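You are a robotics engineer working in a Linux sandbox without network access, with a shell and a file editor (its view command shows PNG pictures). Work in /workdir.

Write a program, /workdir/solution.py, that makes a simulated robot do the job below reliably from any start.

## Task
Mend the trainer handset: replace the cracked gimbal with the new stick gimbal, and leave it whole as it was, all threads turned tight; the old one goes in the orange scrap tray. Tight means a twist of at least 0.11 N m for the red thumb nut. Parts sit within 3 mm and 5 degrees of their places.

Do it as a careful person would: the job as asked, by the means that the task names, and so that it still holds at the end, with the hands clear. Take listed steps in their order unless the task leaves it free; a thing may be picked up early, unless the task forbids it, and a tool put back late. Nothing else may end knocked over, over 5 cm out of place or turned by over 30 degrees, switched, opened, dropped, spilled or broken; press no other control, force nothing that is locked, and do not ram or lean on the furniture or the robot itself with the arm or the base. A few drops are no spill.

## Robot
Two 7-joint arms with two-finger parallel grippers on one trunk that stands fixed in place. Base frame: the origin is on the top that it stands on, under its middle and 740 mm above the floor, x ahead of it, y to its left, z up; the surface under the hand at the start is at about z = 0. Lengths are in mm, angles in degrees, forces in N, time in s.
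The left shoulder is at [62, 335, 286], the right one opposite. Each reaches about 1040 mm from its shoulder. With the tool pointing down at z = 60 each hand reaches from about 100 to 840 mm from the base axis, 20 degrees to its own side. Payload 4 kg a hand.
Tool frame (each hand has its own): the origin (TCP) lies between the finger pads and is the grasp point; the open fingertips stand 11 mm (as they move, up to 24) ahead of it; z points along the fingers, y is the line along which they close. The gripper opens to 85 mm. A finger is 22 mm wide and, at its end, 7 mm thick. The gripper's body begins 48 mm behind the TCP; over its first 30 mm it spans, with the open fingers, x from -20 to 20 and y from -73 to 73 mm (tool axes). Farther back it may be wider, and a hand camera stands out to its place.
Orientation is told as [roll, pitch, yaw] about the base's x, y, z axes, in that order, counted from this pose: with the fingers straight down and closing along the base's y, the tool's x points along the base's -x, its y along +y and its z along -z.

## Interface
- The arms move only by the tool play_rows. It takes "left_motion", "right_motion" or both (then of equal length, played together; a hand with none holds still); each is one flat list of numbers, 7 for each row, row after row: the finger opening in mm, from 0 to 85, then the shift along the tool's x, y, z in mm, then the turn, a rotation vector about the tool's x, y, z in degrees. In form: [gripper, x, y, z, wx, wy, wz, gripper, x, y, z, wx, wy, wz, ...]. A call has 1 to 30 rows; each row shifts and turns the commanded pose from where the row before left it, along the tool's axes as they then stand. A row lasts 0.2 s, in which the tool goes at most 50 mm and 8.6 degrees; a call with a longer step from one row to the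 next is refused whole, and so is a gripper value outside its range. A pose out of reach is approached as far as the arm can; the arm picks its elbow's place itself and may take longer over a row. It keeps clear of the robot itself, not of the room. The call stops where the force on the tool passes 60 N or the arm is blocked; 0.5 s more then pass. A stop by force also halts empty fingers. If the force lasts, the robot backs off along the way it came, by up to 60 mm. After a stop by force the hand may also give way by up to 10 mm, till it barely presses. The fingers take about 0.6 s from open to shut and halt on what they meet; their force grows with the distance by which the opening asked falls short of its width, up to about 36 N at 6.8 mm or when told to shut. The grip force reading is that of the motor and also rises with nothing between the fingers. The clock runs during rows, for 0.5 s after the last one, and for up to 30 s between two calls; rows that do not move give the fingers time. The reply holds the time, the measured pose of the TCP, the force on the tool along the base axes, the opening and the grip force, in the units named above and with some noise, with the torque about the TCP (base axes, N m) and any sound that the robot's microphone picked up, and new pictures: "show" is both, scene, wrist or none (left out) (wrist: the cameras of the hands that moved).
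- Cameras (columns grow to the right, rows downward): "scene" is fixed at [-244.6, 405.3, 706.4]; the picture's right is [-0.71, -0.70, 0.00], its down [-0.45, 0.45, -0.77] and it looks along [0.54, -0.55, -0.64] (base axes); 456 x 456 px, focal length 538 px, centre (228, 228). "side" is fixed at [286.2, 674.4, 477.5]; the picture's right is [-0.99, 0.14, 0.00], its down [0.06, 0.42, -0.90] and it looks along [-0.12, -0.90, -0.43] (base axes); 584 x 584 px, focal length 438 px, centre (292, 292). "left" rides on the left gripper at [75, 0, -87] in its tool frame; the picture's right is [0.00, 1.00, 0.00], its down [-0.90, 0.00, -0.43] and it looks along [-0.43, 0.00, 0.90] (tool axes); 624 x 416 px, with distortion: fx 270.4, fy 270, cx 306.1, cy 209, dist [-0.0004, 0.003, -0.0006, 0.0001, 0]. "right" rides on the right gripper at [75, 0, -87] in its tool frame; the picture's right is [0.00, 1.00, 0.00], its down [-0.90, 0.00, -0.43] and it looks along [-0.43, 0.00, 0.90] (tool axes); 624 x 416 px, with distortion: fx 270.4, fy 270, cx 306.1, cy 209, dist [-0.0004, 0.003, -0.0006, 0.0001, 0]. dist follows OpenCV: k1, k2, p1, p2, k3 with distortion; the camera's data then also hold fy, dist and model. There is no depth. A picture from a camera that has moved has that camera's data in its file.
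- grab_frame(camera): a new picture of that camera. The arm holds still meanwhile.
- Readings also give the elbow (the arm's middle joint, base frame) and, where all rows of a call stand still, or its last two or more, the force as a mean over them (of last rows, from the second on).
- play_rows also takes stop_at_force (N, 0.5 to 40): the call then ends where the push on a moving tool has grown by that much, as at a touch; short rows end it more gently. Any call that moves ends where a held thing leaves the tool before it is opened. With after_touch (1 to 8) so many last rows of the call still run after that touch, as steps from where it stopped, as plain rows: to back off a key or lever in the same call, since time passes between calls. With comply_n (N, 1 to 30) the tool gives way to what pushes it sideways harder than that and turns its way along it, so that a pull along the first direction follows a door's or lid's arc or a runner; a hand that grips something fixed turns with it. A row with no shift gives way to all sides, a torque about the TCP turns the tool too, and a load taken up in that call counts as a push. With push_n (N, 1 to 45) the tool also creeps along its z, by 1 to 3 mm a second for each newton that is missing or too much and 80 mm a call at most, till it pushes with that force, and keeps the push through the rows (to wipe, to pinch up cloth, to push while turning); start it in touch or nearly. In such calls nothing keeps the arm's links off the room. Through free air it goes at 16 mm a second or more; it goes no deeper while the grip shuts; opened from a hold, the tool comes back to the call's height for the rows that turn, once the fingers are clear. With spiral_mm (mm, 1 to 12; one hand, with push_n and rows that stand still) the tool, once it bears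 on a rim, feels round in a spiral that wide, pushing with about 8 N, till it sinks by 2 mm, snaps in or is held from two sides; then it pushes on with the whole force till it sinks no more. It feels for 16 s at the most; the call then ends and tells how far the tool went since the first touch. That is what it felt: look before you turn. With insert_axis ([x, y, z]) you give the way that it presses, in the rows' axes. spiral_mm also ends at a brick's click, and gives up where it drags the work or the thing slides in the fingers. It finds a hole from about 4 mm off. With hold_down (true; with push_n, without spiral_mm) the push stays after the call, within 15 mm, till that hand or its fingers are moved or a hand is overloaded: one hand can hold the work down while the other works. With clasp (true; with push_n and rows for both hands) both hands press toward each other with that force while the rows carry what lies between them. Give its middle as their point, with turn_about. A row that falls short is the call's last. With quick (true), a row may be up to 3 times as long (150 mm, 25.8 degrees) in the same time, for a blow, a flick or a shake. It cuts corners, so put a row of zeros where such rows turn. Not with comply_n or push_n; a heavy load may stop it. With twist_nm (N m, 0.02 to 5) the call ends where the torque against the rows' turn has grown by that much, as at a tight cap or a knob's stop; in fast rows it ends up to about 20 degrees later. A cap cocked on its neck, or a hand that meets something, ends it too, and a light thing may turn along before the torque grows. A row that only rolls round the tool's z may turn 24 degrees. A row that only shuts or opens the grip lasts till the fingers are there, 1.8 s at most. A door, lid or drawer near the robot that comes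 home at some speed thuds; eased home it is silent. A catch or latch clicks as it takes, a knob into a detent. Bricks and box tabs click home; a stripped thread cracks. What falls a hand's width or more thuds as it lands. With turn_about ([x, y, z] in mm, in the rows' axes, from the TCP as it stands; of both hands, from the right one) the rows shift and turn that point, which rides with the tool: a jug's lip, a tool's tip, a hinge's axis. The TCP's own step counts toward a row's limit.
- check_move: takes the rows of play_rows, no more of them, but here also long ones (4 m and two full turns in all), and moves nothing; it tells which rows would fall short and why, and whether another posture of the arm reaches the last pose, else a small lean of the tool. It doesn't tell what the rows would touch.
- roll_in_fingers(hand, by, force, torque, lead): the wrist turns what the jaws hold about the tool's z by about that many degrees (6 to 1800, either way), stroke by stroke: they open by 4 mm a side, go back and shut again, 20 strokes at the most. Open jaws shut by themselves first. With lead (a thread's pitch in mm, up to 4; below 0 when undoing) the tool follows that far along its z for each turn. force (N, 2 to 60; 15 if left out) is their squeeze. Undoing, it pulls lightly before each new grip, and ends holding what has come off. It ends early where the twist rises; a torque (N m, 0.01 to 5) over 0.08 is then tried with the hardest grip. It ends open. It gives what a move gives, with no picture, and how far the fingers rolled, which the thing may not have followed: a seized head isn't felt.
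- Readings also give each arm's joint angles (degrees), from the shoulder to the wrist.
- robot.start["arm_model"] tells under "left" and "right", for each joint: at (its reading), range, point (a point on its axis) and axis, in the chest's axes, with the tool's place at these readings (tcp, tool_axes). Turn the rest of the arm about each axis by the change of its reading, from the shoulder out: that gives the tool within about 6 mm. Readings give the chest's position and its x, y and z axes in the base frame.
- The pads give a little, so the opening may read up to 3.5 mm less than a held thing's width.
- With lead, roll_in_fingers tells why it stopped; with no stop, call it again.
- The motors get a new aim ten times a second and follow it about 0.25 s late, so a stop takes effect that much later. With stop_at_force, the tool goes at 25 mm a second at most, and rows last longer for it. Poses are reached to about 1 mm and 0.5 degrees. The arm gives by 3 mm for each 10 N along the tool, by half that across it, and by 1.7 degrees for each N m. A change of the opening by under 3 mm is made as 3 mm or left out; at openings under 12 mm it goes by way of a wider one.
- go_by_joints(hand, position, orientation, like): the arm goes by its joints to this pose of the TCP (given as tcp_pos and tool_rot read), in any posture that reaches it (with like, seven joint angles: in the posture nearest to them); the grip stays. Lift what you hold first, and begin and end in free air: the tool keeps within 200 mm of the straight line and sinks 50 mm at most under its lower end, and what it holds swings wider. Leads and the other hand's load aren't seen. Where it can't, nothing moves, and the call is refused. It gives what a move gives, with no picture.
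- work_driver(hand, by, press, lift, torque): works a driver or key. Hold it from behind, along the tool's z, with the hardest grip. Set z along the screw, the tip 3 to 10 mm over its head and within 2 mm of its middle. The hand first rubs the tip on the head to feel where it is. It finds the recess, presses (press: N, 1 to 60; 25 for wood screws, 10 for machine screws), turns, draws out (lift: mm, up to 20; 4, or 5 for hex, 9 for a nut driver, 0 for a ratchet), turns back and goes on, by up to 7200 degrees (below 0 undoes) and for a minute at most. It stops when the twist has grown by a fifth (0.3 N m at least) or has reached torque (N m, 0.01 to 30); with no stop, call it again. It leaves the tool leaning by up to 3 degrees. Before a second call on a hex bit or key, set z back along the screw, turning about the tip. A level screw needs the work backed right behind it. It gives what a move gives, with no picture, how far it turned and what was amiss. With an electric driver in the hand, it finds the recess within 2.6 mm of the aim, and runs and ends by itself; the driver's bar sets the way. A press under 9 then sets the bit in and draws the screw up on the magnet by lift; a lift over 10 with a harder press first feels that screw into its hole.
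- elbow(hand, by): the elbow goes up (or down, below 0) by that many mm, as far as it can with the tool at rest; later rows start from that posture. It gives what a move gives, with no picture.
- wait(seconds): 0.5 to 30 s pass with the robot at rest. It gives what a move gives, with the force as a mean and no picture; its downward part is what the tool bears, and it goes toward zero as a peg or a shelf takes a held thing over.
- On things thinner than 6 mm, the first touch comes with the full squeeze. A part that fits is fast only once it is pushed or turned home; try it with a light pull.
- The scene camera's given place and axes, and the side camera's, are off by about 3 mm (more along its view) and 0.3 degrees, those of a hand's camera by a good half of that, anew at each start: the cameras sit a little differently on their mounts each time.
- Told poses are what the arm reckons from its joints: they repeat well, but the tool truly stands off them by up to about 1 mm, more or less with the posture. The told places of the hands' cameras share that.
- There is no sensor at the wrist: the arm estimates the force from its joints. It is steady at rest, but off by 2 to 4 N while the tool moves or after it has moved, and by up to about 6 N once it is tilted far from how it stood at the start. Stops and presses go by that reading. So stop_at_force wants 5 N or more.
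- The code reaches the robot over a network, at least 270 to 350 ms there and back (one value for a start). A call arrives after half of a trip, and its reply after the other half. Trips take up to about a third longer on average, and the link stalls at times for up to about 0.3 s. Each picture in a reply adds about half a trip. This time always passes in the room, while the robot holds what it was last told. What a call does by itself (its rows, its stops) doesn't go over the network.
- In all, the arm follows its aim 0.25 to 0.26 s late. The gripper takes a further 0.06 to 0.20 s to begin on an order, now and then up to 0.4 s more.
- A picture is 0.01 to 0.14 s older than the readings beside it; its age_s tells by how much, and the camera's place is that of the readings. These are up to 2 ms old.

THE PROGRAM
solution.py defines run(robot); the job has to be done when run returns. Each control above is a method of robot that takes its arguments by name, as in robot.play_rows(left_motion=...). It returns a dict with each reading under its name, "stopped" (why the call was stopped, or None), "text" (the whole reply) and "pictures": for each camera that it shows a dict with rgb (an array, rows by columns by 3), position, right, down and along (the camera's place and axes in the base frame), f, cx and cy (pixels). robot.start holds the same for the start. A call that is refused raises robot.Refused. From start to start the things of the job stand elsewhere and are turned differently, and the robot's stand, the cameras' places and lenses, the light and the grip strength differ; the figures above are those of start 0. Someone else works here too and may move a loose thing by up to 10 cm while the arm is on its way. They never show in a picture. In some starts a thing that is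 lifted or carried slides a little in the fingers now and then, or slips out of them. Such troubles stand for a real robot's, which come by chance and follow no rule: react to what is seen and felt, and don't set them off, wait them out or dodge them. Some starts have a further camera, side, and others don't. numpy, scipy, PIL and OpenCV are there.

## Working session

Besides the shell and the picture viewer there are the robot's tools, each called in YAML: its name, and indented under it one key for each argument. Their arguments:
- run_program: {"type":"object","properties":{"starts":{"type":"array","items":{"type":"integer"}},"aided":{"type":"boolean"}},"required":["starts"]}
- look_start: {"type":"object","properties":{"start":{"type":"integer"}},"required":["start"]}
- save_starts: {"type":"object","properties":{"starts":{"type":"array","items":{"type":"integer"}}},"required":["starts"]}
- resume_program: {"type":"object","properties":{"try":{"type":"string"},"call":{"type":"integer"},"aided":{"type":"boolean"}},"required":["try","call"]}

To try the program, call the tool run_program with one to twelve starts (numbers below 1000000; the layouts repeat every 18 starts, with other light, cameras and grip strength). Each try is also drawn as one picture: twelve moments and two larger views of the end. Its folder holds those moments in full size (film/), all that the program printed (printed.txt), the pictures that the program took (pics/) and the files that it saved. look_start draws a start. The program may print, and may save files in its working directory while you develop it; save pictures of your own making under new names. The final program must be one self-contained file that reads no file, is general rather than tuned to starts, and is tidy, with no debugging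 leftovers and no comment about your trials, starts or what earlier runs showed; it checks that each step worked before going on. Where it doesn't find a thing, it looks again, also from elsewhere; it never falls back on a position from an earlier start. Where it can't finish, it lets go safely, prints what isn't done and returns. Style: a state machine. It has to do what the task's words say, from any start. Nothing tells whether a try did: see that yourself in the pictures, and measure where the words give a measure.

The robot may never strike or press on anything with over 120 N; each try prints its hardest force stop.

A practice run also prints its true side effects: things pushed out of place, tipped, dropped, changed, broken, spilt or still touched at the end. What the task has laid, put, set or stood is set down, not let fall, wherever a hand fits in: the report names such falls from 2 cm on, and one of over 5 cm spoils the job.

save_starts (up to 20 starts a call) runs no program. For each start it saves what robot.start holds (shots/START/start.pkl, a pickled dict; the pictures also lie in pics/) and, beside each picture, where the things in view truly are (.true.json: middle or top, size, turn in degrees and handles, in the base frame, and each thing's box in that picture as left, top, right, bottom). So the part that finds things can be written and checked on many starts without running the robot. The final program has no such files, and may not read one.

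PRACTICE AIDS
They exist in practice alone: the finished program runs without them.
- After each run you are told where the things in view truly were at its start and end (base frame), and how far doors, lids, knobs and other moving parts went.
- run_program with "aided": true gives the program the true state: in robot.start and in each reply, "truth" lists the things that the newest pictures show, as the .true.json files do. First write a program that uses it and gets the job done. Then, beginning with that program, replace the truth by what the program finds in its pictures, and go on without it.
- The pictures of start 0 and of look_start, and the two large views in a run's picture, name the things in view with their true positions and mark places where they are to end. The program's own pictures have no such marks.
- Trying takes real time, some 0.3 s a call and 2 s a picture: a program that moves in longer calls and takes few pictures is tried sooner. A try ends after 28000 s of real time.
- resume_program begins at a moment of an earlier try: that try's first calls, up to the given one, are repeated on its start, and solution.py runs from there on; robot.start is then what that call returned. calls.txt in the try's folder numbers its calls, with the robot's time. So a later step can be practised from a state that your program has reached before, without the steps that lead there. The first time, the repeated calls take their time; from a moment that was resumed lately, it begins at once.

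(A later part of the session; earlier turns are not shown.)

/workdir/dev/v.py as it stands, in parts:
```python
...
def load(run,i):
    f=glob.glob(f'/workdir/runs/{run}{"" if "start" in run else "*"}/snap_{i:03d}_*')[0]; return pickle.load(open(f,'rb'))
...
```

```bash
cd /workdir; cat src/40_plan.py; cat dev/build.py dev/x_survey.py dev/t_plan.py
```

```text
# ---------------------------------------------------------------- planning

class Table:
    """A map of where the table is known to have nothing tall on it."""

    CELL = 5.0
    XS, YS = np.arange(-500, 1000, CELL), np.arange(-1100, 1100, CELL)
    TALLEST = 280.0

    def __init__(self, views, discs, hands):
        """Grow the smooth surface outward from discs (x, y, radius) that stand on it."""
        low = np.zeros((len(self.XS), len(self.YS)), np.uint8)
        for x, y, radius in discs:
            cv2.circle(low, self.cell([x, y])[::-1], int(radius / self.CELL), 1, -1)
        seeds = cv2.dilate(low, np.ones((7, 7))) > low
        for view in views:
            low |= self.bare_cells(view, seeds)
        low = cv2.morphologyEx(low, cv2.MORPH_CLOSE, cv2.getStructuringElement(cv2.MORPH_ELLIPSE, (7, 7)))
        self.room = self.signed_distance(low)
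        corners = np.vstack([cv2.findNonZero(low)[:, 0], [self.cell(hand)[::-1] for hand in hands]])
        indoors = cv2.fillConvexPoly(np.zeros_like(low), cv2.convexHull(corners.astype(np.int32)), 1)
        self.indoors = self.signed_distance(indoors)

    def bare_cells(self, view, seeds):
        logs = np.log(cv2.GaussianBlur(view.image[..., :3], (0, 0), 0.8) + 12)
        slope = np.hypot(cv2.Sobel(logs, -1, 1, 0), cv2.Sobel(logs, -1, 0, 1)).max(axis=2) / 8
        smooth = cv2.erode((slope < 0.02).astype(np.uint8), np.ones((2, 2))) & view.clear
        x, y = np.meshgrid(self.XS, self.YS, indexing="ij")
        pixels = view.project(np.stack([x, y, 0 * x], axis=-1)).astype(np.float32)
        cells = cv2.remap(smooth, pixels, None, cv2.INTER_NEAREST)
        cells &= np.hypot(x - view.camera.p[0], y - view.camera.p[1]) < 1.5 * view.camera.p[2]
        cells = cv2.morphologyEx(cells, cv2.MORPH_OPEN, cv2.getStructuringElement(cv2.MORPH_ELLIPSE, (9, 9)))
        _, labels = cv2.connectedComponents(cells, connectivity=4)
        touching = np.bincount(labels[seeds], minlength=labels.max() + 1)
        large = np.bincount(labels.ravel()) > 1200
        brightness = np.bincount(labels.ravel(), view.sample(pixels)[0][..., GREY].ravel()) / np.bincount(labels.ravel())
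        kept = np.flatnonzero((touching > 20) & large)
        kept = kept[kept > 0]
        kept = kept[brightness[kept] > 0.7 * brightness[kept].max(initial=0)]
        return np.isin(labels, kept).astype(np.uint8)

    def signed_distance(self, region):
        inside, outside = (cv2.distanceTransform(mask, cv2.DIST_L2, 5) for mask in (region, 1 - region))
        return (inside - outside) * self.CELL

    def cell(self, point):
        return int(round((point[0] - self.XS[0]) / self.CELL)), int(round((point[1] - self.YS[0]) / self.CELL))

    def read(self, layer, points):
        points = np.asarray(points, float)
        i = np.clip(np.round((points[..., 0] - self.XS[0]) / self.CELL).astype(int), 0, len(self.XS) - 1)
        j = np.clip(np.round((points[..., 1] - self.YS[0]) / self.CELL).astype(int), 0, len(self.YS) - 1)
        return layer[i, j]

    def clearance(self, balls):
        """How far balls stay from unknown ground, which is taken to rise steeply."""
        beside = self.read(self.room, balls) + balls[:, 2] / 3
        return np.min(np.maximum(beside, balls[:, 2] - self.TALLEST) - balls[:, 3])


ELBOW_SHARE = 0.3    # of a roll of the hand, which the arm makes by swinging its elbow
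LEANS = (0, 10, -10, 20, -20, 30, -30, 36, -36)
Plan = collections.namedtuple("Plan", "cost arm hold goal")


class Planner:
    """Chooses arms, grasps, ways and resting places."""

    def __init__(self, arms, table, parts):
        self.arms, self.table, self.parts = arms, table, parts
        self.obstacles = {arm: MAST + other.stowed_capsules() for arm, other in zip(arms, arms[::-1])}
        self.columns = {arm: [(arm.shoulder * [1, 1, 0], arm.shoulder, 50)] for arm in arms}

    def gaps(self, arm, pose, swivel=0.0, load=None):
        """Clearances from the robot itself, from the room, and of the elbow from the walls."""
        elbows = [arm.elbow(pose, angle) for angle in {swivel, -swivel}]
        if elbows[0] is None or abs(arm.twist(pose)) > MAX_TWIST:
            return -np.inf, 0, 0
        wrist = arm.wrist(pose)
        if (wrist - elbows[0]) @ pose.R[:, 2] > 0.38 * arm.fore:
            return -np.inf, 0, 0
        hand = np.column_stack([pose.at(HAND_BALLS[:, :3]), HAND_BALLS[:, 3]])
        if load is not None:
            hand = np.vstack([hand, np.column_stack([pose.at(load), np.full(len(load), 2.0)])])
        links = np.array([[*(elbow + share * (end - elbow)), 48] for elbow in elbows
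                          for end in (wrist, arm.shoulder) for share in (0, 0.33, 0.66)])
        robot = min(gap_to(np.vstack([hand, links]), self.obstacles[arm]), gap_to(hand, self.columns[arm]))
        return robot, self.table.clearance(hand), self.table.read(self.table.indoors, elbows).min() - 50

    def strain(self, arm, pose, swivel=0.0, load=None):
        """How awkward a hand's pose is; infinite where it can't be taken."""
        robot, room, walls = self.gaps(arm, pose, swivel, load)
        if robot < 4:
            return np.inf
        reach = np.linalg.norm(arm.wrist(pose) - arm.shoulder)
        return (max(0, 30 - robot) + max(0, 15 - room) + max(0, 10 - walls) + 0.05 * abs(arm.twist(pose))
                + 0.3 * max(0, 285 - reach, reach - 690) + pose.tilt)

    def visit(self, arm, pose, swivel=0.0, load=None):
        """The strain of coming down to a pose from above."""
        strain = self.strain(arm, pose, swivel, load)
        return strain if strain == np.inf else max(strain, self.strain(arm, pose.at_height(HOVER), swivel))

    def stroke(self, arm, point):
        """The middle twist and half width of the widest roll that the hand can make at a point."""
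        twists = np.arange(-150, 151, 10)
        gaps = [self.gaps(arm, arm.facing(point, twist)) for twist in twists]
        free = np.array([robot > 8 and room > 0 for robot, room, _ in gaps])
        for half in range(140, 40, -10):
            middles = [t for t in sorted(twists, key=abs) if abs(t) + half <= 150 and free[abs(twists - t) <= half].all()]
            if middles:
                robot, _, walls = self.gaps(arm, arm.facing(point, middles[0]), ELBOW_SHARE * half)
                if robot > 8 and walls > 0:
                    return float(middles[0]), float(half)
        return None

    def workload(self, arm, handset, lug_holds, gimbal_holds):
        """The strain of doing all the work on the handset at this pose with one arm."""
        cost = min(self.visit(arm, handset @ hold) for hold in lug_holds)
        for side in (-1, 1):
            cost += min(self.visit(arm, pocket(handset, side) @ hold) for hold in gimbal_holds)
            point = stud(handset, side).at([0, 0, 27])
            stroke = cost < np.inf and self.stroke(arm, point)
            if not stroke:
                return np.inf
            cost += self.visit(arm, arm.facing(point, stroke[0])) + 0.3 * (140 - stroke[1])
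        return cost

    def way_clear(self, arm, joints):
        """Whether the hand stays clear of things when the arm goes straight to these joint angles."""
        poses = [arm.forward(arm.joints + share * (joints - arm.joints))[0] for share in np.linspace(0, 1, 12)]
        room = [self.table.clearance(np.column_stack([pose.at(HAND_BALLS[:, :3]), HAND_BALLS[:, 3]])) for pose in poses]
        return min(room) >= min(15, room[0] - 5, room[-1] - 5) and min(pose.p[2] for pose in poses) > HOVER - 35

    def route(self, arm, part, hold, source, goal):
        """The cost, height and bend of the best way to carry a part."""
        options = []
        for bend in (0, 0.5, 1, -0.5):
            ground = arm.line_to(goal @ hold, 40, source @ hold, bend)
            track = np.array([source.p] + [(pose @ hold.inverse()).p for pose in ground])
            tops = [other.pose.p[2] + other.top for other in self.parts if other is not part and other.seat is not part
                    and np.hypot(*(track - other.pose.p)[:, :2].T).min() < other.radius + part.radius + 25]
            height = max(tops + [0 if part.radius > 100 else 12]) + 8 - part.underside
            way = arm.line_to(goal.at_height(height) @ hold, 40, source.at_height(height) @ hold, bend)
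            strain = max(self.strain(arm, pose, load=hold.inverse().at(part.hull)) for pose in way)
            options.append((strain + 4 * abs(bend) + 0.1 * (height + part.underside), height, bend))
        return min(options)

    def plan(self, part, source, holds, goals, arms=None):
        """The easiest way to take a part from its source by one of the holds to one of goals(arm, hold)."""
        picks = sorted(((self.visit(arm, source @ hold), i, arm, hold) for i, (arm, hold)
                        in enumerate(itertools.product(arms or self.arms, holds))), key=lambda pick: pick[:2])
        plans = []
        for strain, _, arm, hold in picks[:8]:
            for extra, goal in goals(arm, hold) if strain < np.inf else ():
                change = abs(arm.twist(goal @ hold) - arm.twist(source @ hold))
                cost = self.visit(arm, goal @ hold, ELBOW_SHARE * change, hold.inverse().at(part.hull))
                plans.append(Plan(strain + extra + cost + 0.15 * change + 25 * arm.stowed, arm, hold, goal))
        plans = sorted((plan for plan in plans if plan.cost < np.inf), key=lambda plan: plan.cost)
        routed = [plan._replace(cost=plan.cost + self.route(plan.arm, part, plan.hold, source, plan.goal)[0])
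                  for plan in plans[:6]]
        return min((plan for plan in routed if plan.cost < np.inf), key=lambda plan: plan.cost, default=None)

    def free_spots(self, part, near, arms, count=12):
        """Places (with a cost) where a part can rest and these arms can take it up, spread out, best first."""
        spots = np.stack(np.meshgrid(self.table.XS[::3], self.table.YS[::3], indexing="ij"), axis=-1).reshape(-1, 2)
        room = self.table.read(self.table.room, spots) - part.radius
        for x, y, radius in self.robot_discs():
            room = np.minimum(room, np.hypot(*(spots - [x, y]).T) - radius - part.radius)
        for other in self.parts:
            if other is not part and other.seat is None:
                room = np.minimum(room, np.hypot(*(spots - other.pose.p[:2]).T) - other.radius - part.radius - 15)
        cost = 0.1 * np.hypot(*(spots - near[:2]).T) + np.maximum(0, (30 if part.radius > 100 else 50) - room)
        for arm in arms:
            reach = np.hypot(*(spots - arm.shoulder[:2]).T)
            cost += 0.5 * np.maximum(0, np.maximum(300 - reach, reach - 620))
            room[(reach < 262) | (reach > 690)] = -1
        cost[room < (5 if part.radius > 100 else 18)] = np.inf
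        found = []
        while len(found) < count and cost.min() < np.inf:
            found.append((cost.min(), spots[cost.argmin()]))
            cost[np.hypot(*(spots - found[-1][1]).T) < 45] = np.inf
        return found

    def resting(self, part, source, spots):
        """Goals that stand the part on these spots with little twist on the way."""
        def goals(arm, hold):
            for (cost, spot), twist in itertools.product(spots, (0, -45, 45)):
                sweep = heading(spot - arm.shoulder[:2]) - heading(source.p - arm.shoulder)
                yield cost, part.on_table(*spot, source.yaw + sweep + twist)
        return goals

    def robot_discs(self):
        return [(0, 0, 90)] + [(*arm.shoulder[:2], 65) for arm in self.arms]


def pocket(handset, side):
    return handset @ Pose.level(side * POCKET_X, 0, POCKET_Z, 0)


def stud(handset, side, z=PLATE_TOP):
    return handset @ Pose.level(0, side * STUD_Y, z, 0)
import sys,glob
src=''.join(open(f).read() for f in sorted(glob.glob('/workdir/src/*.py')))
for f in sys.argv[1:]: src+='\n'+open(f).read()
open('/workdir/solution.py','w').write(src); compile(src,'solution.py','exec'); print(len(src.splitlines()),'lines')

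def run(robot):
    import pickle
    rd=dict(robot.start); L,R=Arm(robot,'left',rd),Arm(robot,'right',rd)
    np.set_printoptions(suppress=True,precision=0,linewidth=200)
    for a in (L,R): a.rise(HIGH-20)
    hull=np.mean([L.shoulder,R.shoulder,L.home.p,R.home.p],axis=0)
    def inward(p,by):
        d=(hull-p)*[1,1,0]; return (p+d*min(1,by/flat(d)))*[1,1,0]+[0,0,370]
    for a in (R,L):
        try:
            a.swing(a.facing(inward(a.home.p,90))); a.look(); a.stow(); a.look()
        except Setback as e: print('X',e)
    if abs(L.home.p[0]-543.1)<0.2:
        out=[]; L.swing(L.facing([200,100,200]))
        for x,y,z in ((85,73,33),(110,0,33),(140,0,33),(120,60,68),(140,0,68),(60,110,33),(130,-60,48),(160,-200,38),(130,-230,38),(60,-180,33)):
            s=''
            for tw in range(-150,151,30):
                g=L.facing([x,y,z],tw); rows=[]; last=L.pose
                for p in (L.facing([x+40,y,200],tw/2),g.at_height(200),g):
                    st=last.inverse()@p; rows+=[62,*(TOOL_DOWN@st.p),*(TOOL_DOWN@turn_of(st.R))]; last=p
                r=robot.check_move(left_motion=[float(v) for v in rows]); out.append((g.p,g.R,r['text'])); s+='.' if 'every row' in r['text'] else 'X'
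            print(x,y,z,s)
        pickle.dump(out,open('cm.pkl','wb'))
exec(open('/workdir/dev/v.py').read())
class Fake:
    def __init__(s,n): s.start=pickle.load(open(f'/workdir/shots/{n}/start.pkl','rb'))
ims=[]
for n in (list(map(int,sys.argv[1:])) or LAY):
    t0=time.time(); r=Fake(n); rd=dict(r.start); arms=[Arm(r,h,rd) for h in('left','right')]; T=TRUE[n%18]
    H=Part('handset',PLATE,BY_LUG,sides(SHELL,0,5)[0],0,66); P=Part('plate',PLATE,BY_LUG,sides(SHELL,0,5)[0],38,58); G=make_gimbal('new'); Y=Part('tray',TRAY,None,box(0,0,60,55,0,2)[0],0,30); N=[make_nut(),make_nut()]
    H.pose,G.pose,Y.pose=[Pose.level(t[0],t[1],0,t[2]) for t in T[:3]]; P.pose=H.pose; P.seat=H
    for k,s in zip(N,(-1,1)): k.pose=stud(H.pose,s); k.seat=H
    views=[v for v in survey_views(n) if 'left' in v.name or 'right' in v.name]
    discs=[(*p.pose.p[:2],p.radius+10) for p in (H,G,Y)]+[(0,0,75),(60,330,70),(60,-330,70)]
    tb=Table(views,discs,[a.home.p for a in arms]); pl=Planner(arms,tb,[H,P,G,Y,*N])
    w=[pl.workload(a,H.pose,[H.hold(y) for y in (90,270)],[G.hold(y) for y in (0,180)]) for a in arms]
    main=arms[int(np.argmin(w))]; st=[pl.stroke(main,stud(H.pose,s).at([0,0,27])) for s in(-1,1)]
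    out=f'{n} work {np.array(w).round()} {st}'
    if min(w)<np.inf:
        for a in arms: a.stowed=a is not main
        for part in (*N,P):
            p=pl.plan(part,part.pose,[part.hold(y) for y in part.grasp.yaws],pl.resting(part,part.pose,pl.free_spots(part,H.pose.p,[main])),[main])
            if p: out+=f' | {p.cost:.0f} {p.goal.p[:2]}'; part.pose=p.goal; part.seat=None
            else: out+=' | NONE'
    v=[(round(min(pl.visit(a,G.pose@G.hold(y,l)) for y in (0,90,180,270))) if min(pl.visit(a,G.pose@G.hold(y,l)) for y in (0,90,180,270))<1e9 else None) for a in arms for l in (0,)]
    b=min((pl.visit(a,G.pose@G.hold(y,l)),a.hand,y,l) for a in arms for y in (0,90,180,270) for l in LEANS)
    print(out,'spare',v,np.round(b[0]),b[1:],'%.1fs'%(time.time()-t0))
    im=np.dstack([(tb.room>0)*120+(tb.indoors>0)*50]*3).astype(np.uint8)
    for part,c in ((H,(0,0,255)),(P,(255,255,255)),(G,(0,255,0)),(Y,(255,128,0)),(N[0],(255,0,0)),(N[1],(255,0,0))):
        cv2.polylines(im,[np.array([tb.cell(q)[::-1] for q in part.pose.at(part.hull[::2])])],True,c,1)
    if T[3]: cv2.polylines(im,[np.array([tb.cell(q)[::-1] for q in Pose.level(*T[3][:2],0,T[3][2]).at([[-210,-96,0],[210,-96,0],[210,96,0],[-210,96,0]])])],True,(255,0,255),1)
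    for d in pl.robot_discs(): cv2.circle(im,tb.cell(d)[::-1],9,(255,255,0),1)
    im=np.ascontiguousarray(im[::-1,::-1][30:-30,30:-30]); cv2.putText(im,str(n),(3,14),0,.5,(255,255,0)); ims.append(im)
sheet(ims,5)
```

```bash
cd /workdir; cat dev/v.py; cat dev/mont.py; ls runs | tail -30; ls shots
```

```text
import glob, pickle, sys, json, time, os
exec(''.join(open(f).read() for f in sorted(glob.glob('/workdir/src/*.py'))))
np.set_printoptions(suppress=True,precision=2,linewidth=200)
def load(run,i):
    f=glob.glob(f'/workdir/runs/{run}{"" if "start" in run else "*"}/snap_{i:03d}_*')[0]; return pickle.load(open(f,'rb'))
def view_of(s,mount=np.zeros(6),h='left'): return View(s['pic'],s['state'][h+'_grip_width'],mount)
def pic_of(png):
    p=json.load(open(png[:-4]+'.json')); p['rgb']=cv2.imread(png)[...,::-1]; return p
def draw(view,items,scale=2,crop=None,gamma=0.75,text=None):
    im=(255*(view.image[...,:3]/255)**gamma); im[view.clear==0]=im[view.clear==0]*0.7+np.array([60,0,60])
    im=cv2.resize(im.clip(0,255).astype(np.uint8),None,fx=scale,fy=scale,interpolation=cv2.INTER_CUBIC)
    for shape,pose in items:
        m=match_edges(view,shape,pose,2)
        if not len(m.points): continue
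        px=view.project(pose.at(m.points)); e=np.abs(np.sum((px-m.pixels)*m.normals,1))
        for p,f,d in zip(px,m.found,e):
            cv2.circle(im,tuple(np.round(((p+.5)*scale-.5)*16).astype(int)),20,(0,255,0) if f and d<1 else (255,255,0) if f else (255,0,255),-1,cv2.LINE_AA,4)
    if crop is not None:
        l,t,r,b=[int(c*scale) for c in crop]; im=np.ascontiguousarray(im[max(t,0):b,max(l,0):r])
    if text: cv2.putText(im,text,(3,14),0,.5,(255,255,0),1,cv2.LINE_AA)
    return im
def sheet(ims,cols,out='/workdir/dev/a.png'):
    h=max(i.shape[0] for i in ims); w=max(i.shape[1] for i in ims); M=np.zeros((h*((len(ims)+cols-1)//cols),w*cols,3),np.uint8)
    for k,i in enumerate(ims): M[k//cols*h:k//cols*h+i.shape[0],k%cols*w:k%cols*w+i.shape[1]]=i
    cv2.imwrite(out,M[...,::-1])
TRUE={0:[(257,-80,-40),(85,73,155),(335,-306,-79),(543,10,-91)],1:[(193,-27,-91),(342,103,-85),(221,-295,-128),(594,-93,-97)],2:[(275,296,136),(25,217,-86),(43,521,-73),None],
3:[(191,167,-110),(148,345,12),(187,-194,-69),(531,208,-97)],4:[(186,36,-106),(262,230,-16),(190,-170,-60),(497,-7,-94)],5:[(276,11,-68),(120,96,-51),(317,-227,-93),(551,115,-86)],
6:[(228,-463,14),(235,-71,-62),(481,-368,-73),(479,-73,-50)],7:[(200,-5,-38),(258,288,158),(295,-251,-52),(553,75,-96)],8:[(278,87,-120),(247,243,105),(250,-173,-62),(578,70,-91)],
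9:[(315,127,-97),(135,-22,-58),(220,-147,-94),(543,191,-91)],10:[(272,-52,-129),(177,120,65),(252,-329,-81),(548,-85,-86)],11:[(213,-148,-82),(236,53,85),(342,-347,-113),(549,60,-107)],
12:[(276,148,-102),(166,389,142),(151,-130,-83),(549,-20,-103)],13:[(302,56,-73),(382,284,-69),(186,-176,-72),(606,62,-94)],14:[(191,-34,-112),(129,195,-117),(374,-312,-96),(480,11,-86)],
15:[(198,-33,-68),(439,9,-71),(409,-120,-74),(594,58,-90)],16:[(237,4,23),(85,154,54),(255,336,39),None],17:[(192,-67,-35),(253,187,141),(297,-273,-127),(498,121,-93)]}
def survey_views(n):
    d=glob.glob(f'/workdir/runs/01[23]_start{n}')[0]; out=[]
    for f in sorted(glob.glob(d+'/pics/*.png')):
        if '000_' in f and ('left' in f or 'right' in f) or ('scene' in f and '000_' not in f): continue
        v=View(pic_of(f),85 if 'left' in f or 'right' in f else None); v.name=f.split('/')[-1][:-4]; out.append(v)
    return out
LAY=[0,1,2,3,22,5,6,7,8,9,10,11,12,13,14,15,16,17]
import sys
from PIL import Image, ImageDraw
# usage: mont.py out cols scale files...
out,cols,sc=sys.argv[1],int(sys.argv[2]),float(sys.argv[3]); fs=sys.argv[4:]
ims=[Image.open(f).convert('RGB') for f in fs]
w=int(max(i.width for i in ims)*sc);h=int(max(i.height for i in ims)*sc)
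M=Image.new('RGB',(w*cols,h*((len(ims)+cols-1)//cols)))
for k,(i,f) in enumerate(zip(ims,fs)):
    j=i.resize((int(i.width*sc),int(i.height*sc)),Image.BICUBIC); ImageDraw.Draw(j).text((3,3),f[-34:],fill=(255,255,0))
    M.paste(j,((k%cols)*w,(k//cols)*h))
M.save(out)
006_start2
007_start0
008_start0
009_start1
009_start12
009_start3
010_start0
010_start10
010_start11
010_start13
010_start5
010_start8
012_start12
012_start15
012_start16
012_start2
012_start3
012_start6
013_start0
013_start1
013_start10
013_start11
013_start13
013_start14
013_start17
013_start22
013_start5
013_start7
013_start8
013_start9
0
1
10
11
12
13
14
15
16
17
18
19
2
20
21
22
23
24
3
34
40
5
58
6
7
8
9
```

View /workdir/start0/pics/000_side.png

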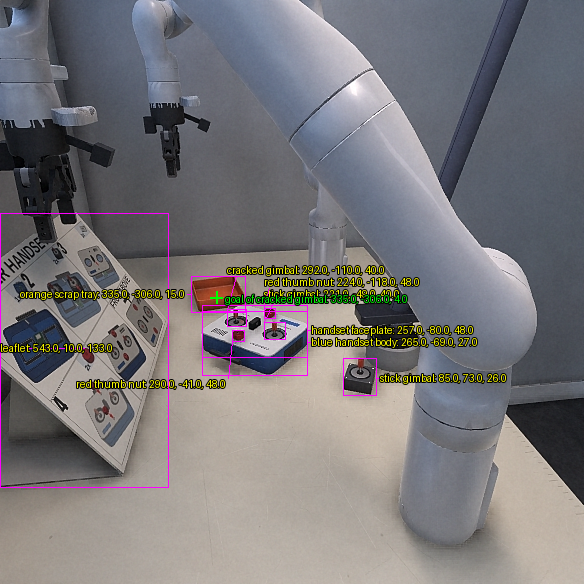

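```bash
cd /workdir; time python dev/t_plan.py
```

```text
0 work [6. 9.] [(0.0, 140.0), (0.0, 140.0)] | 27 [355.  85.] | 29 [  70. -140.] | 81 [310. 235.] spare [None, None] 20.0 ('right', 90, -10) 0.8s
1 work [inf inf] [None, (0.0, 140.0)] spare [2, 2] 2.0 ('right', 0, 0) 0.3s
2 work [inf inf] [(0.0, 140.0), None] spare [None, None] 35.0 ('right', 0, 20) 0.2s
3 work [inf 14.] [(0.0, 110.0), (0.0, 140.0)] | 28 [220. -20.] | 27 [325.  25.] | 63 [ 430. -155.] spare [None, None] 36.0 ('left', 180, -36) 0.8s
22 work [65. 51.] [(-40.0, 50.0), (0.0, 140.0)] | 32 [340. 145.] | 30 [ 10. 160.] | 69 [ 355. -395.] spare [None, 0] 0.0 ('right', 270, 0) 0.7s
5 work [5. 7.] [(0.0, 140.0), (0.0, 140.0)] | 27 [370. 175.] | 28 [ 130. -110.] | 63 [355. 430.] spare [None, 2] 2.0 ('right', 270, 0) 0.8s
6 work [inf inf] [None, None] spare [0, 1] 0.0 ('left', 180, 0) 0.2s
7 work [29. 42.] [(0.0, 100.0), (0.0, 140.0)] | 27 [  85. -155.] | 28 [385.  40.] | 74 [400. 415.] spare [None, 0] 0.0 ('right', 90, 0) 0.8s
8 work [8. 5.] [(0.0, 140.0), (0.0, 140.0)] | 28 [100. 160.] | 27 [400. -65.] | 66 [ 460. -305.] spare [None, 2] 2.0 ('right', 180, 0) 0.8s
9 work [7. 6.] [(0.0, 140.0), (0.0, 140.0)] | 28 [130. 175.] | 31 [385. -50.] | 59 [ 445. -245.] spare [None, None] 24.0 ('left', 180, -20) 0.8s
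10 work [8. 5.] [(0.0, 140.0), (0.0, 140.0)] | 28 [325. 130.] | 27 [ 370. -215.] | 68 [ 445. -470.] spare [None, 1] 1.0 ('right', 180, 0) 0.9s
11 work [14. inf] [(0.0, 110.0), (0.0, 140.0)] | 27 [340.  -5.] | 31 [ 400. -185.] | 61 [340. 220.] spare [2, 1] 1.0 ('right', 180, 0) 0.8s
12 work [20.  5.] [(0.0, 140.0), (0.0, 140.0)] | 27 [325. -35.] | 28 [ 85. 145.] | NONE spare [None, None] 31.0 ('left', 90, -30) 0.7s
13 work [6. 7.] [(0.0, 140.0), (0.0, 140.0)] | 29 [415. -95.] | 29 [ 340. -140.] | 59 [325. 475.] spare [1, 9] 1.0 ('left', 270, 0) 0.9s
14 work [inf inf] [None, (0.0, 140.0)] spare [None, 4] 4.0 ('right', 0, 0) 0.3s
15 work [34. 46.] [(50.0, 80.0), (0.0, 140.0)] | 28 [ 250. -215.] | 27 [295. 130.] | 62 [355. 310.] spare [15, 16] 15.0 ('left', 90, 0) 0.9s
16 work [ 9. 45.] [(0.0, 140.0), (0.0, 140.0)] | 27 [ 235. -185.] | 27 [400. 100.] | 44 [490. 250.] spare [None, 2] 2.0 ('right', 180, 0) 0.8s
17 work [20. 29.] [(0.0, 100.0), (0.0, 140.0)] | 29 [325.  70.] | 27 [  25. -155.] | NONE spare [None, 1] 1.0 ('right', 90, 0) 0.7s
real	0m12.738s
user	0m12.742s
sys	0m0.292s
```

View /workdir/dev/a.png

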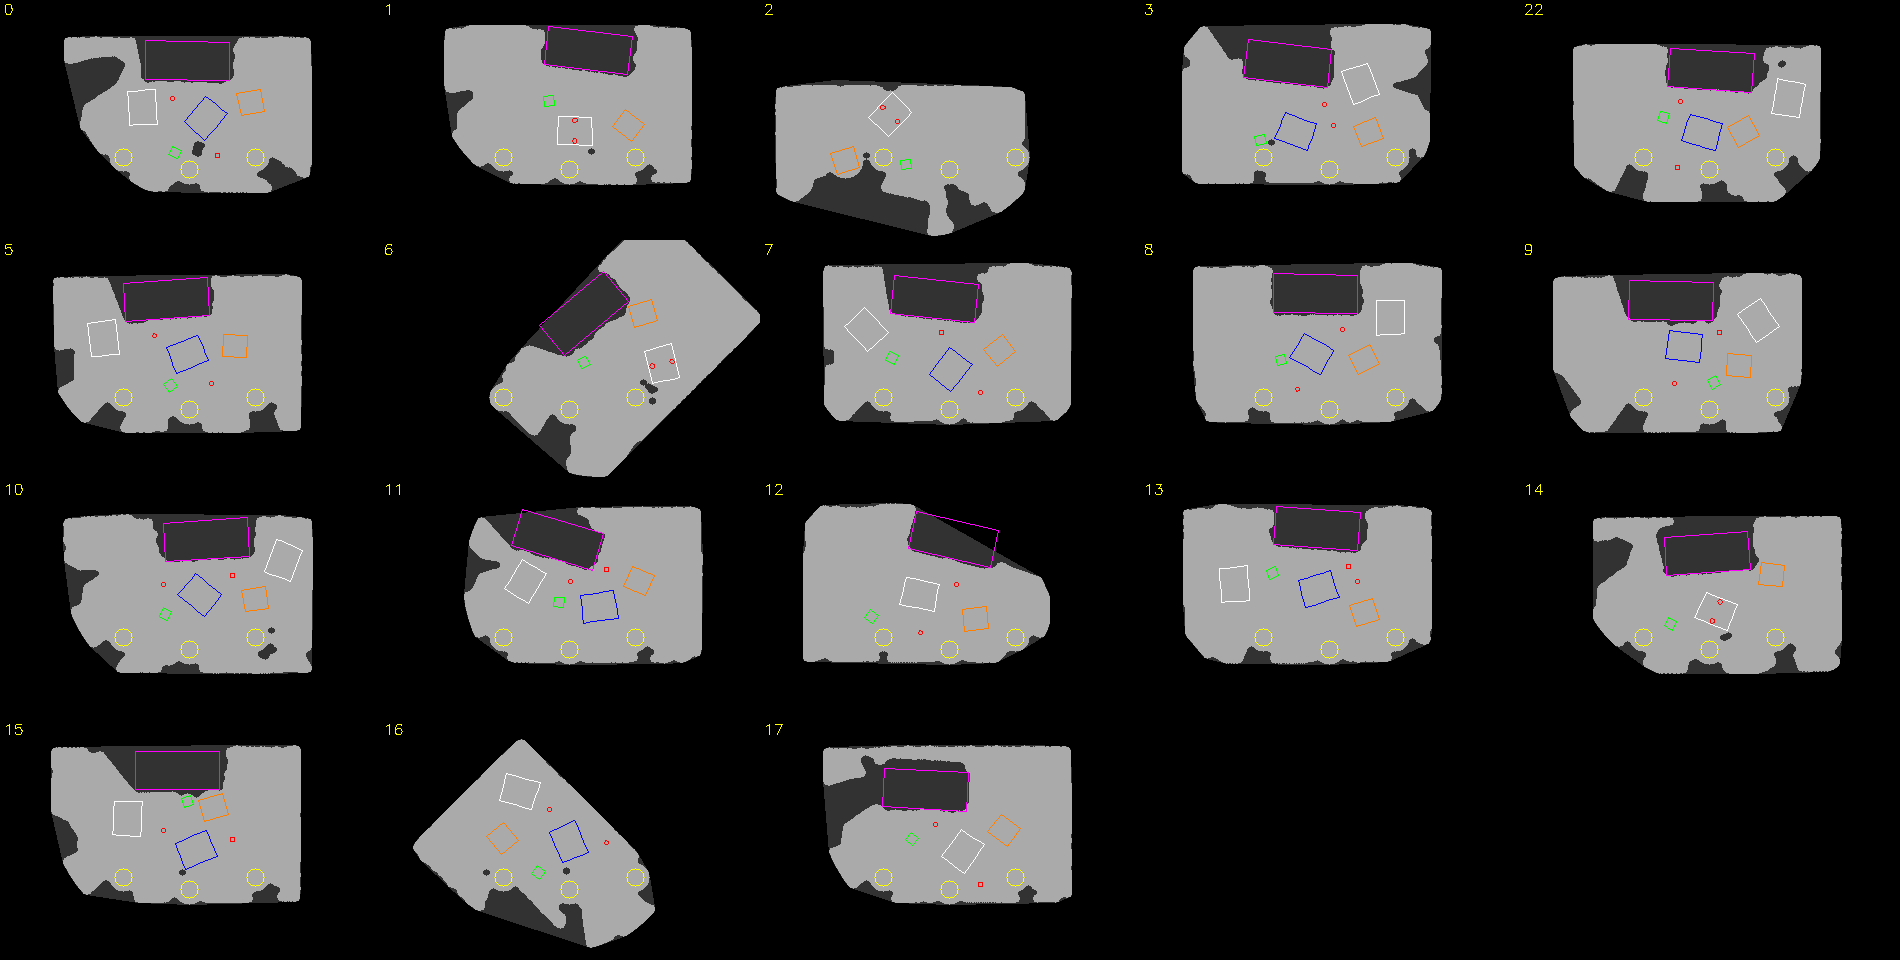

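```bash
cd /workdir; python dev/mont.py dev/b.png 3 1 shots/1/pics/000_scene.png shots/14/pics/000_scene.png shots/2/pics/000_scene.png shots/6/pics/000_scene.png shots/22/pics/000_scene.png shots/9/pics/000_scene.png; ls shots/*/pics/*side.png
```

```text
shots/0/pics/000_side.png
shots/1/pics/000_side.png
shots/10/pics/000_side.png
shots/11/pics/000_side.png
shots/12/pics/000_side.png
shots/13/pics/000_side.png
shots/14/pics/000_side.png
shots/15/pics/000_side.png
shots/16/pics/000_side.png
shots/17/pics/000_side.png
shots/18/pics/000_side.png
shots/19/pics/000_side.png
shots/2/pics/000_side.png
shots/20/pics/000_side.png
shots/21/pics/000_side.png
shots/22/pics/000_side.png
shots/23/pics/000_side.png
shots/24/pics/000_side.png
shots/3/pics/000_side.png
shots/34/pics/000_side.png
shots/40/pics/000_side.png
shots/5/pics/000_side.png
shots/58/pics/000_side.png
shots/6/pics/000_side.png
shots/7/pics/000_side.png
shots/8/pics/000_side.png
shots/9/pics/000_side.png
```

View /workdir/dev/b.png

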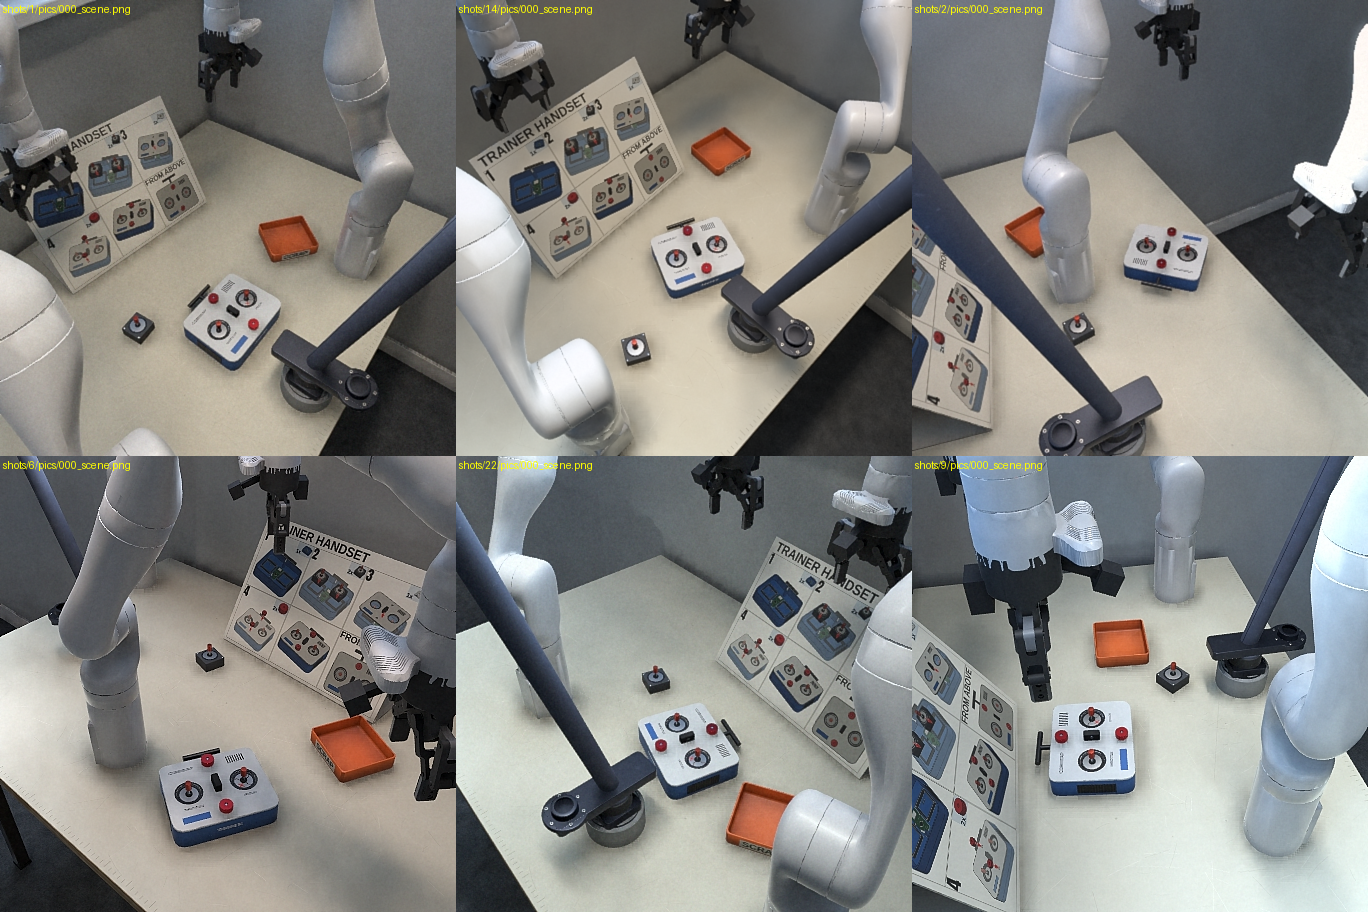

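```bash
cd /workdir; cat dev/e7.py; sed -n 1,76p dev/lib0.py | cut -c1-220; cat dev/t_search.py; python -c "
import json;print(json.dumps(json.load(open('shots/0/pics/000_side.true.json')))[:1800])"
```

```text
import time
def run(robot):
    b=Bot(robot); T=time.time()
    g=[t for t in robot.start['truth'] if t['name']=='stick gimbal' and t['centre'][2]<30][0]; gx,gy=g['centre'][:2]
    print('gimbal',g)
    if abs(gx-342)<2:
        h='left'; k=Kin(robot.start,h); yaw=95
        b.move(h,[400,100,330]); b.move(h,[gx,gy,200],down(yaw)); b.move(h,[gx,gy,70],grip=65); b.move(h,[gx,gy,30],step=10); b.setgrip(h,0); b.move(h,[gx,gy,200])
        b.move(h,[350,50,330])
        R=rpy2R([-80,0,0])@Rot.from_euler('z',-90,degrees=True).as_matrix()
        print(R[:,2])
        b.move(h,[350,-50,300],R)
        for n in range(2):
            b.snap('scene'); b.snap('side')
            R=np.array(rpy2R([0,0,90])); R=Rot.from_euler('x',55,degrees=True).as_matrix()@R
            b.move('right',[350,-220,330],R,grip=85); b.snap('right')
            p,R=b.pose(h); b.move(h,p,R@Rot.from_euler('z',-40,degrees=True).as_matrix())
        print(time.time()-T)
        return
    for h in ('left','right'):
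        k=Kin(robot.start,h); base=k.pt[0][:2]
        for tilt in (0,10,20,30):
          for n in range(4):
            yaw=g['yaw']+90*n
            for sg in ((1,) if tilt==0 else (1,-1)):
                R=down(yaw)@Rot.from_euler('y',sg*tilt,degrees=True).as_matrix()
                p=np.array([gx,gy,12.])-R[:,2]*15
                w=p-R[:,2]*310; d=np.linalg.norm(w-[*base,286])
                if not 243<d<730: continue
                rows=b.rows(h,p,R,step=1e4,astep=1e3)
                t=robot.check_move(**{h+'_motion':[float(v) for r in rows for v in r]})['text']
                print(h,round(yaw),sg*tilt,round(d),t[22:] if 'short' in t else t)
    print(time.time()-T)
import numpy as np, pickle, json
from scipy.spatial.transform import Rotation as Rot
R0 = np.diag([-1.0, 1.0, -1.0])
def rpy2R(rpy): return Rot.from_euler('xyz', rpy, degrees=True).as_matrix() @ R0
def R2rpy(R): return Rot.from_matrix(R @ R0).as_euler('xyz', degrees=True)
def down(yaw): return rpy2R([0,0,yaw])
class Bot:
    def __init__(s, robot):
        s.r = robot; s.last = dict(robot.start); s.grip={h: min(85,max(0,s.last[h+'_grip_width'])) for h in ('left','right')}; s.n=0
    def upd(s, rep):
        s.last.update({k:v for k,v in rep.items() if k!='pictures'}); return rep
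    def pose(s, h): return np.array(s.last[h+'_tcp_pos'],float), rpy2R(s.last[h+'_tool_rot'])
    def rows(s, h, p, R, step=40, astep=8, grip=None):
        p0,Rc = s.pose(h); g = s.grip[h] if grip is None else grip
        rv = Rot.from_matrix(Rc.T@R).as_rotvec()
        n = int(max(1,np.ceil(np.linalg.norm(p-p0)/step), np.ceil(np.degrees(np.linalg.norm(rv))/astep)))
        out=[]; dR=Rot.from_rotvec(rv/n).as_matrix()
        for i in range(n):
            out.append([g,*(Rc.T@((p-p0)/n)),*np.degrees(rv/n)]); Rc=Rc@dR
        return out
    def play(s,h,rows,**kw):
        rep=None
        for i in range(0,len(rows),30):
            rep=s.upd(s.r.play_rows(**{h+'_motion':[float(x) for r in rows[i:i+30] for x in r]},**kw))
            s.grip[h]=rows[min(i+29,len(rows)-1)][0]
            if rep['stopped']: print('STOP',rep['stopped']); break
        return rep
    def move(s,h,p,R=None,step=40,astep=8,grip=None,**kw):
        if R is None: R=s.pose(h)[1]
        rep=s.play(h,s.rows(h,np.array(p,float),R,step,astep,grip),**kw)
        print('move',h,np.round(p,1),np.round(R2rpy(R),1),'->',rep[h+'_tcp_pos'],rep[h+'_tool_rot'],'F',rep[h+'_force'],'w',rep[h+'_grip_width'],'j',rep[h+'_joint angles'],'t',rep['t'])
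        return rep
    def setgrip(s,h,g,n=3):
        rep=s.play(h,[[g,0,0,0,0,0,0]]*n); print('grip',g,'->',rep[h+'_grip_width'],rep[h+'_finger_force'],rep[h+'_force'],rep[h+'_tcp_pos']); return rep
    def snap(s,cam,tag=''):
        rep=s.r.grab_frame(camera=cam); s.upd(rep); s.n+=1
        pic=rep['pictures'][cam]
        pickle.dump({'pic':pic,'truth':rep.get('truth'),'state':{k:v for k,v in s.last.items() if k not in('pictures','truth')}},open(f'snap_{s.n:03d}_{cam}_{tag}.pkl','wb'))
        return pic
    def truth(s,name):
        return [t for t in s.r.start['truth'] if t['name']==name and 'centre' in t]
def look_pose(target, dist, yaw, pitch=0.0):
    """TCP pose whose camera looks at target from dist; tool tilted about its y by pitch."""
    R = down(yaw) @ Rot.from_euler('y', pitch, degrees=True).as_matrix()
    al = R@np.array([-0.43,0,0.90]); al/=np.linalg.norm(al)
    c = np.array(target)-dist*al
    return c - R@np.array([75,0,-87.]), R
def short(rep,h='left'):
    o='right_' if h=='left' else 'left_'
    return ' | '.join(l for l in rep['text'].split('\n') if not l.startswith((o,'chest',h+'_elbow')))
from scipy.optimize import least_squares
class Kin:
    def __init__(s, start, h):
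        m=start['arm_model'][h]; s.q0=np.array(m['at']); s.pt=np.array(m['point']); s.ax=np.array(m['axis']); s.ax/=np.linalg.norm(s.ax,axis=1)[:,None]
        s.rng=np.array(m['range']); s.tcp=np.array(m['tcp']); s.T=np.array(m['tool_axes']).T; s.chest=np.array(start['chest position'])
    def fk(s,q):
        R=np.eye(3); t=np.zeros(3); pts=[]
        Rs=Rot.from_rotvec(s.ax*np.radians(np.array(q)-s.q0)[:,None]).as_matrix()
        for i in range(7):
            pts.append(R@s.pt[i]+t+s.chest)
            t=t+R@(s.pt[i]-Rs[i]@s.pt[i]); R=R@Rs[i]
        return R@s.tcp+t+s.chest, R@s.T, pts
    def ik(s,p,R,q):
        def res(x):
            a,B,_=s.fk(x); return np.r_[a-p,200*Rot.from_matrix(B@R.T).as_rotvec(),0.05*x[2],0.001*(x-q)]
        return least_squares(res,q).x
def brief(rep,h='left'): return (rep['t'],rep[h+'_tcp_pos'],rep[h+'_tool_rot'],rep.get(h+'_mean force',rep[h+'_force']),rep[h+'_torque'][2],rep[h+'_grip_width'],[round(x) for x in rep[h+'_joint angles']],(rep['stopped'] 
def things(b,*names): return [(t['name'][-6:],t['centre'],t['yaw'],t['tilt']) for t in b.last['truth'] if 'centre' in t and any(n in t['name'] for n in names)]
def canon(k,h,p,yaw):
    az=np.degrees(np.arctan2(p[1]-k.pt[0][1],p[0]-k.pt[0][0])); sg=-1 if h=='left' else 1
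    tw=(yaw-az)%360-180
    return k.ik(np.array(p,float),down(yaw),np.array([sg*az,35,0,100,0,45,sg*tw]))
def goj(b,k,h,p,yaw):
    q=canon(k,h,p,yaw); rep=b.upd(b.r.go_by_joints(hand=h,position=[float(x) for x in p],orientation=[0,0,float((yaw+180)%360-180)],like=[float(x) for x in q])); print('goj',brief(rep,h)); return rep
def azim(k,p): return np.degrees(np.arctan2(p[1]-k.pt[0][1],p[0]-k.pt[0][0]))
def extra(rep): return {k:v for k,v in rep.items() if k not in ('text','truth','pictures','t') and not k.startswith(('left','right','chest'))}
exec(open('/workdir/dev/v.py').read())
for n in map(int,sys.argv[1:]):
    T=TRUE[n%18]
    for name,shape,t in (('plate',PLATE,T[0]),('gimbal',GIMBAL,T[1]),('tray',TRAY,T[2])):
        s=''; t0=time.time()
        for v in survey_views(n):
            fs=search(v,shape,(-100,-750),(600,750),count=4)
            good=[f for f in fs if flat(f.pose.p[:2]-t[:2])<12 and abs(wrap(f.pose.yaw-t[2],shape.period))<8]; bad=[f for f in fs if flat(f.pose.p[:2]-t[:2])>=12 and (name!='gimbal' or flat(f.pose.p[:2]-T[0][:2])>100)]
            s+=' %s %s/%.2f'%(v.name[4:6],'%.2f(%.1f)'%(good[0].score,good[0].seen) if good else '---------',bad[0].score if bad else 0)
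        print(n,name[:4],s,'%.1fs'%(time.time()-t0))
{"time_s": 0.0, "things": [{"name": "blue handset body", "centre": [265.0, -69.0, 27.0], "size": [175.0, 167.0, 54.0], "yaw": -40.0, "tilt": 0, "foot_top_z": [0.0, 54.0], "box": [202, 311, 307, 375]}, {"name": "stick gimbal", "centre": [221.0, -49.0, 40.0], "size": [48.0, 48.0, 52.0], "yaw": -40.0, "tilt": 0, "foot_top_z": [14.0, 66.0], "box": [264, 322, 285, 339]}, {"name": "stick gimbal", "centre": [85.0, 73.0, 26.0], "size": [48.0, 48.0, 52.0], "yaw": 155.0, "tilt": 0, "foot_top_z": [0.0, 52.0], "box": [343, 358, 376, 395]}, {"name": "handset faceplate", "centre": [257.0, -80.0, 48.0], "size": [175.0, 140.0, 20.0], "yaw": -40.0, "tilt": 0, "foot_top_z": [38.0, 58.0], "box": [202, 305, 307, 357]}, {"name": "red thumb nut", "centre": [224.0, -118.0, 48.0], "size": [22.0, 22.0, 14.0], "yaw": -40.0, "tilt": 0, "foot_top_z": [41.0, 55.0], "box": [264, 308, 275, 318]}, {"name": "red thumb nut", "centre": [290.0, -41.0, 48.0], "size": [22.0, 22.0, 14.0], "yaw": -40.0, "tilt": 0, "foot_top_z": [41.0, 55.0], "box": [232, 330, 244, 341]}, {"name": "cracked gimbal", "centre": [292.0, -110.0, 40.0], "size": [48.0, 48.0, 52.0], "yaw": -40.0, "tilt": 0, "foot_top_z": [14.0, 66.0], "box": [227, 309, 246, 326]}, {"name": "orange scrap tray", "top": [335.0, -306.0, 4.0], "size": [110.0, 100.0], "yaw": 101.0}, {"name": "leaflet", "centre": [543.0, 10.0, 133.0], "size": [420.0, 193.0, 265.0], "yaw": -91.0, "tilt": 0, "foot_top_z": [0.0, 265.0], "box": [0, 213, 168, 487]}, {"name": "orange scrap tray", "centre": [335.0, -306.0, 15.0], "size": [120.0, 110.0, 30.0], "yaw": -79.0, "tilt": 0, "foot_top_z": [0.0, 30.0], "box": [191, 276, 245, 312]}]}
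```

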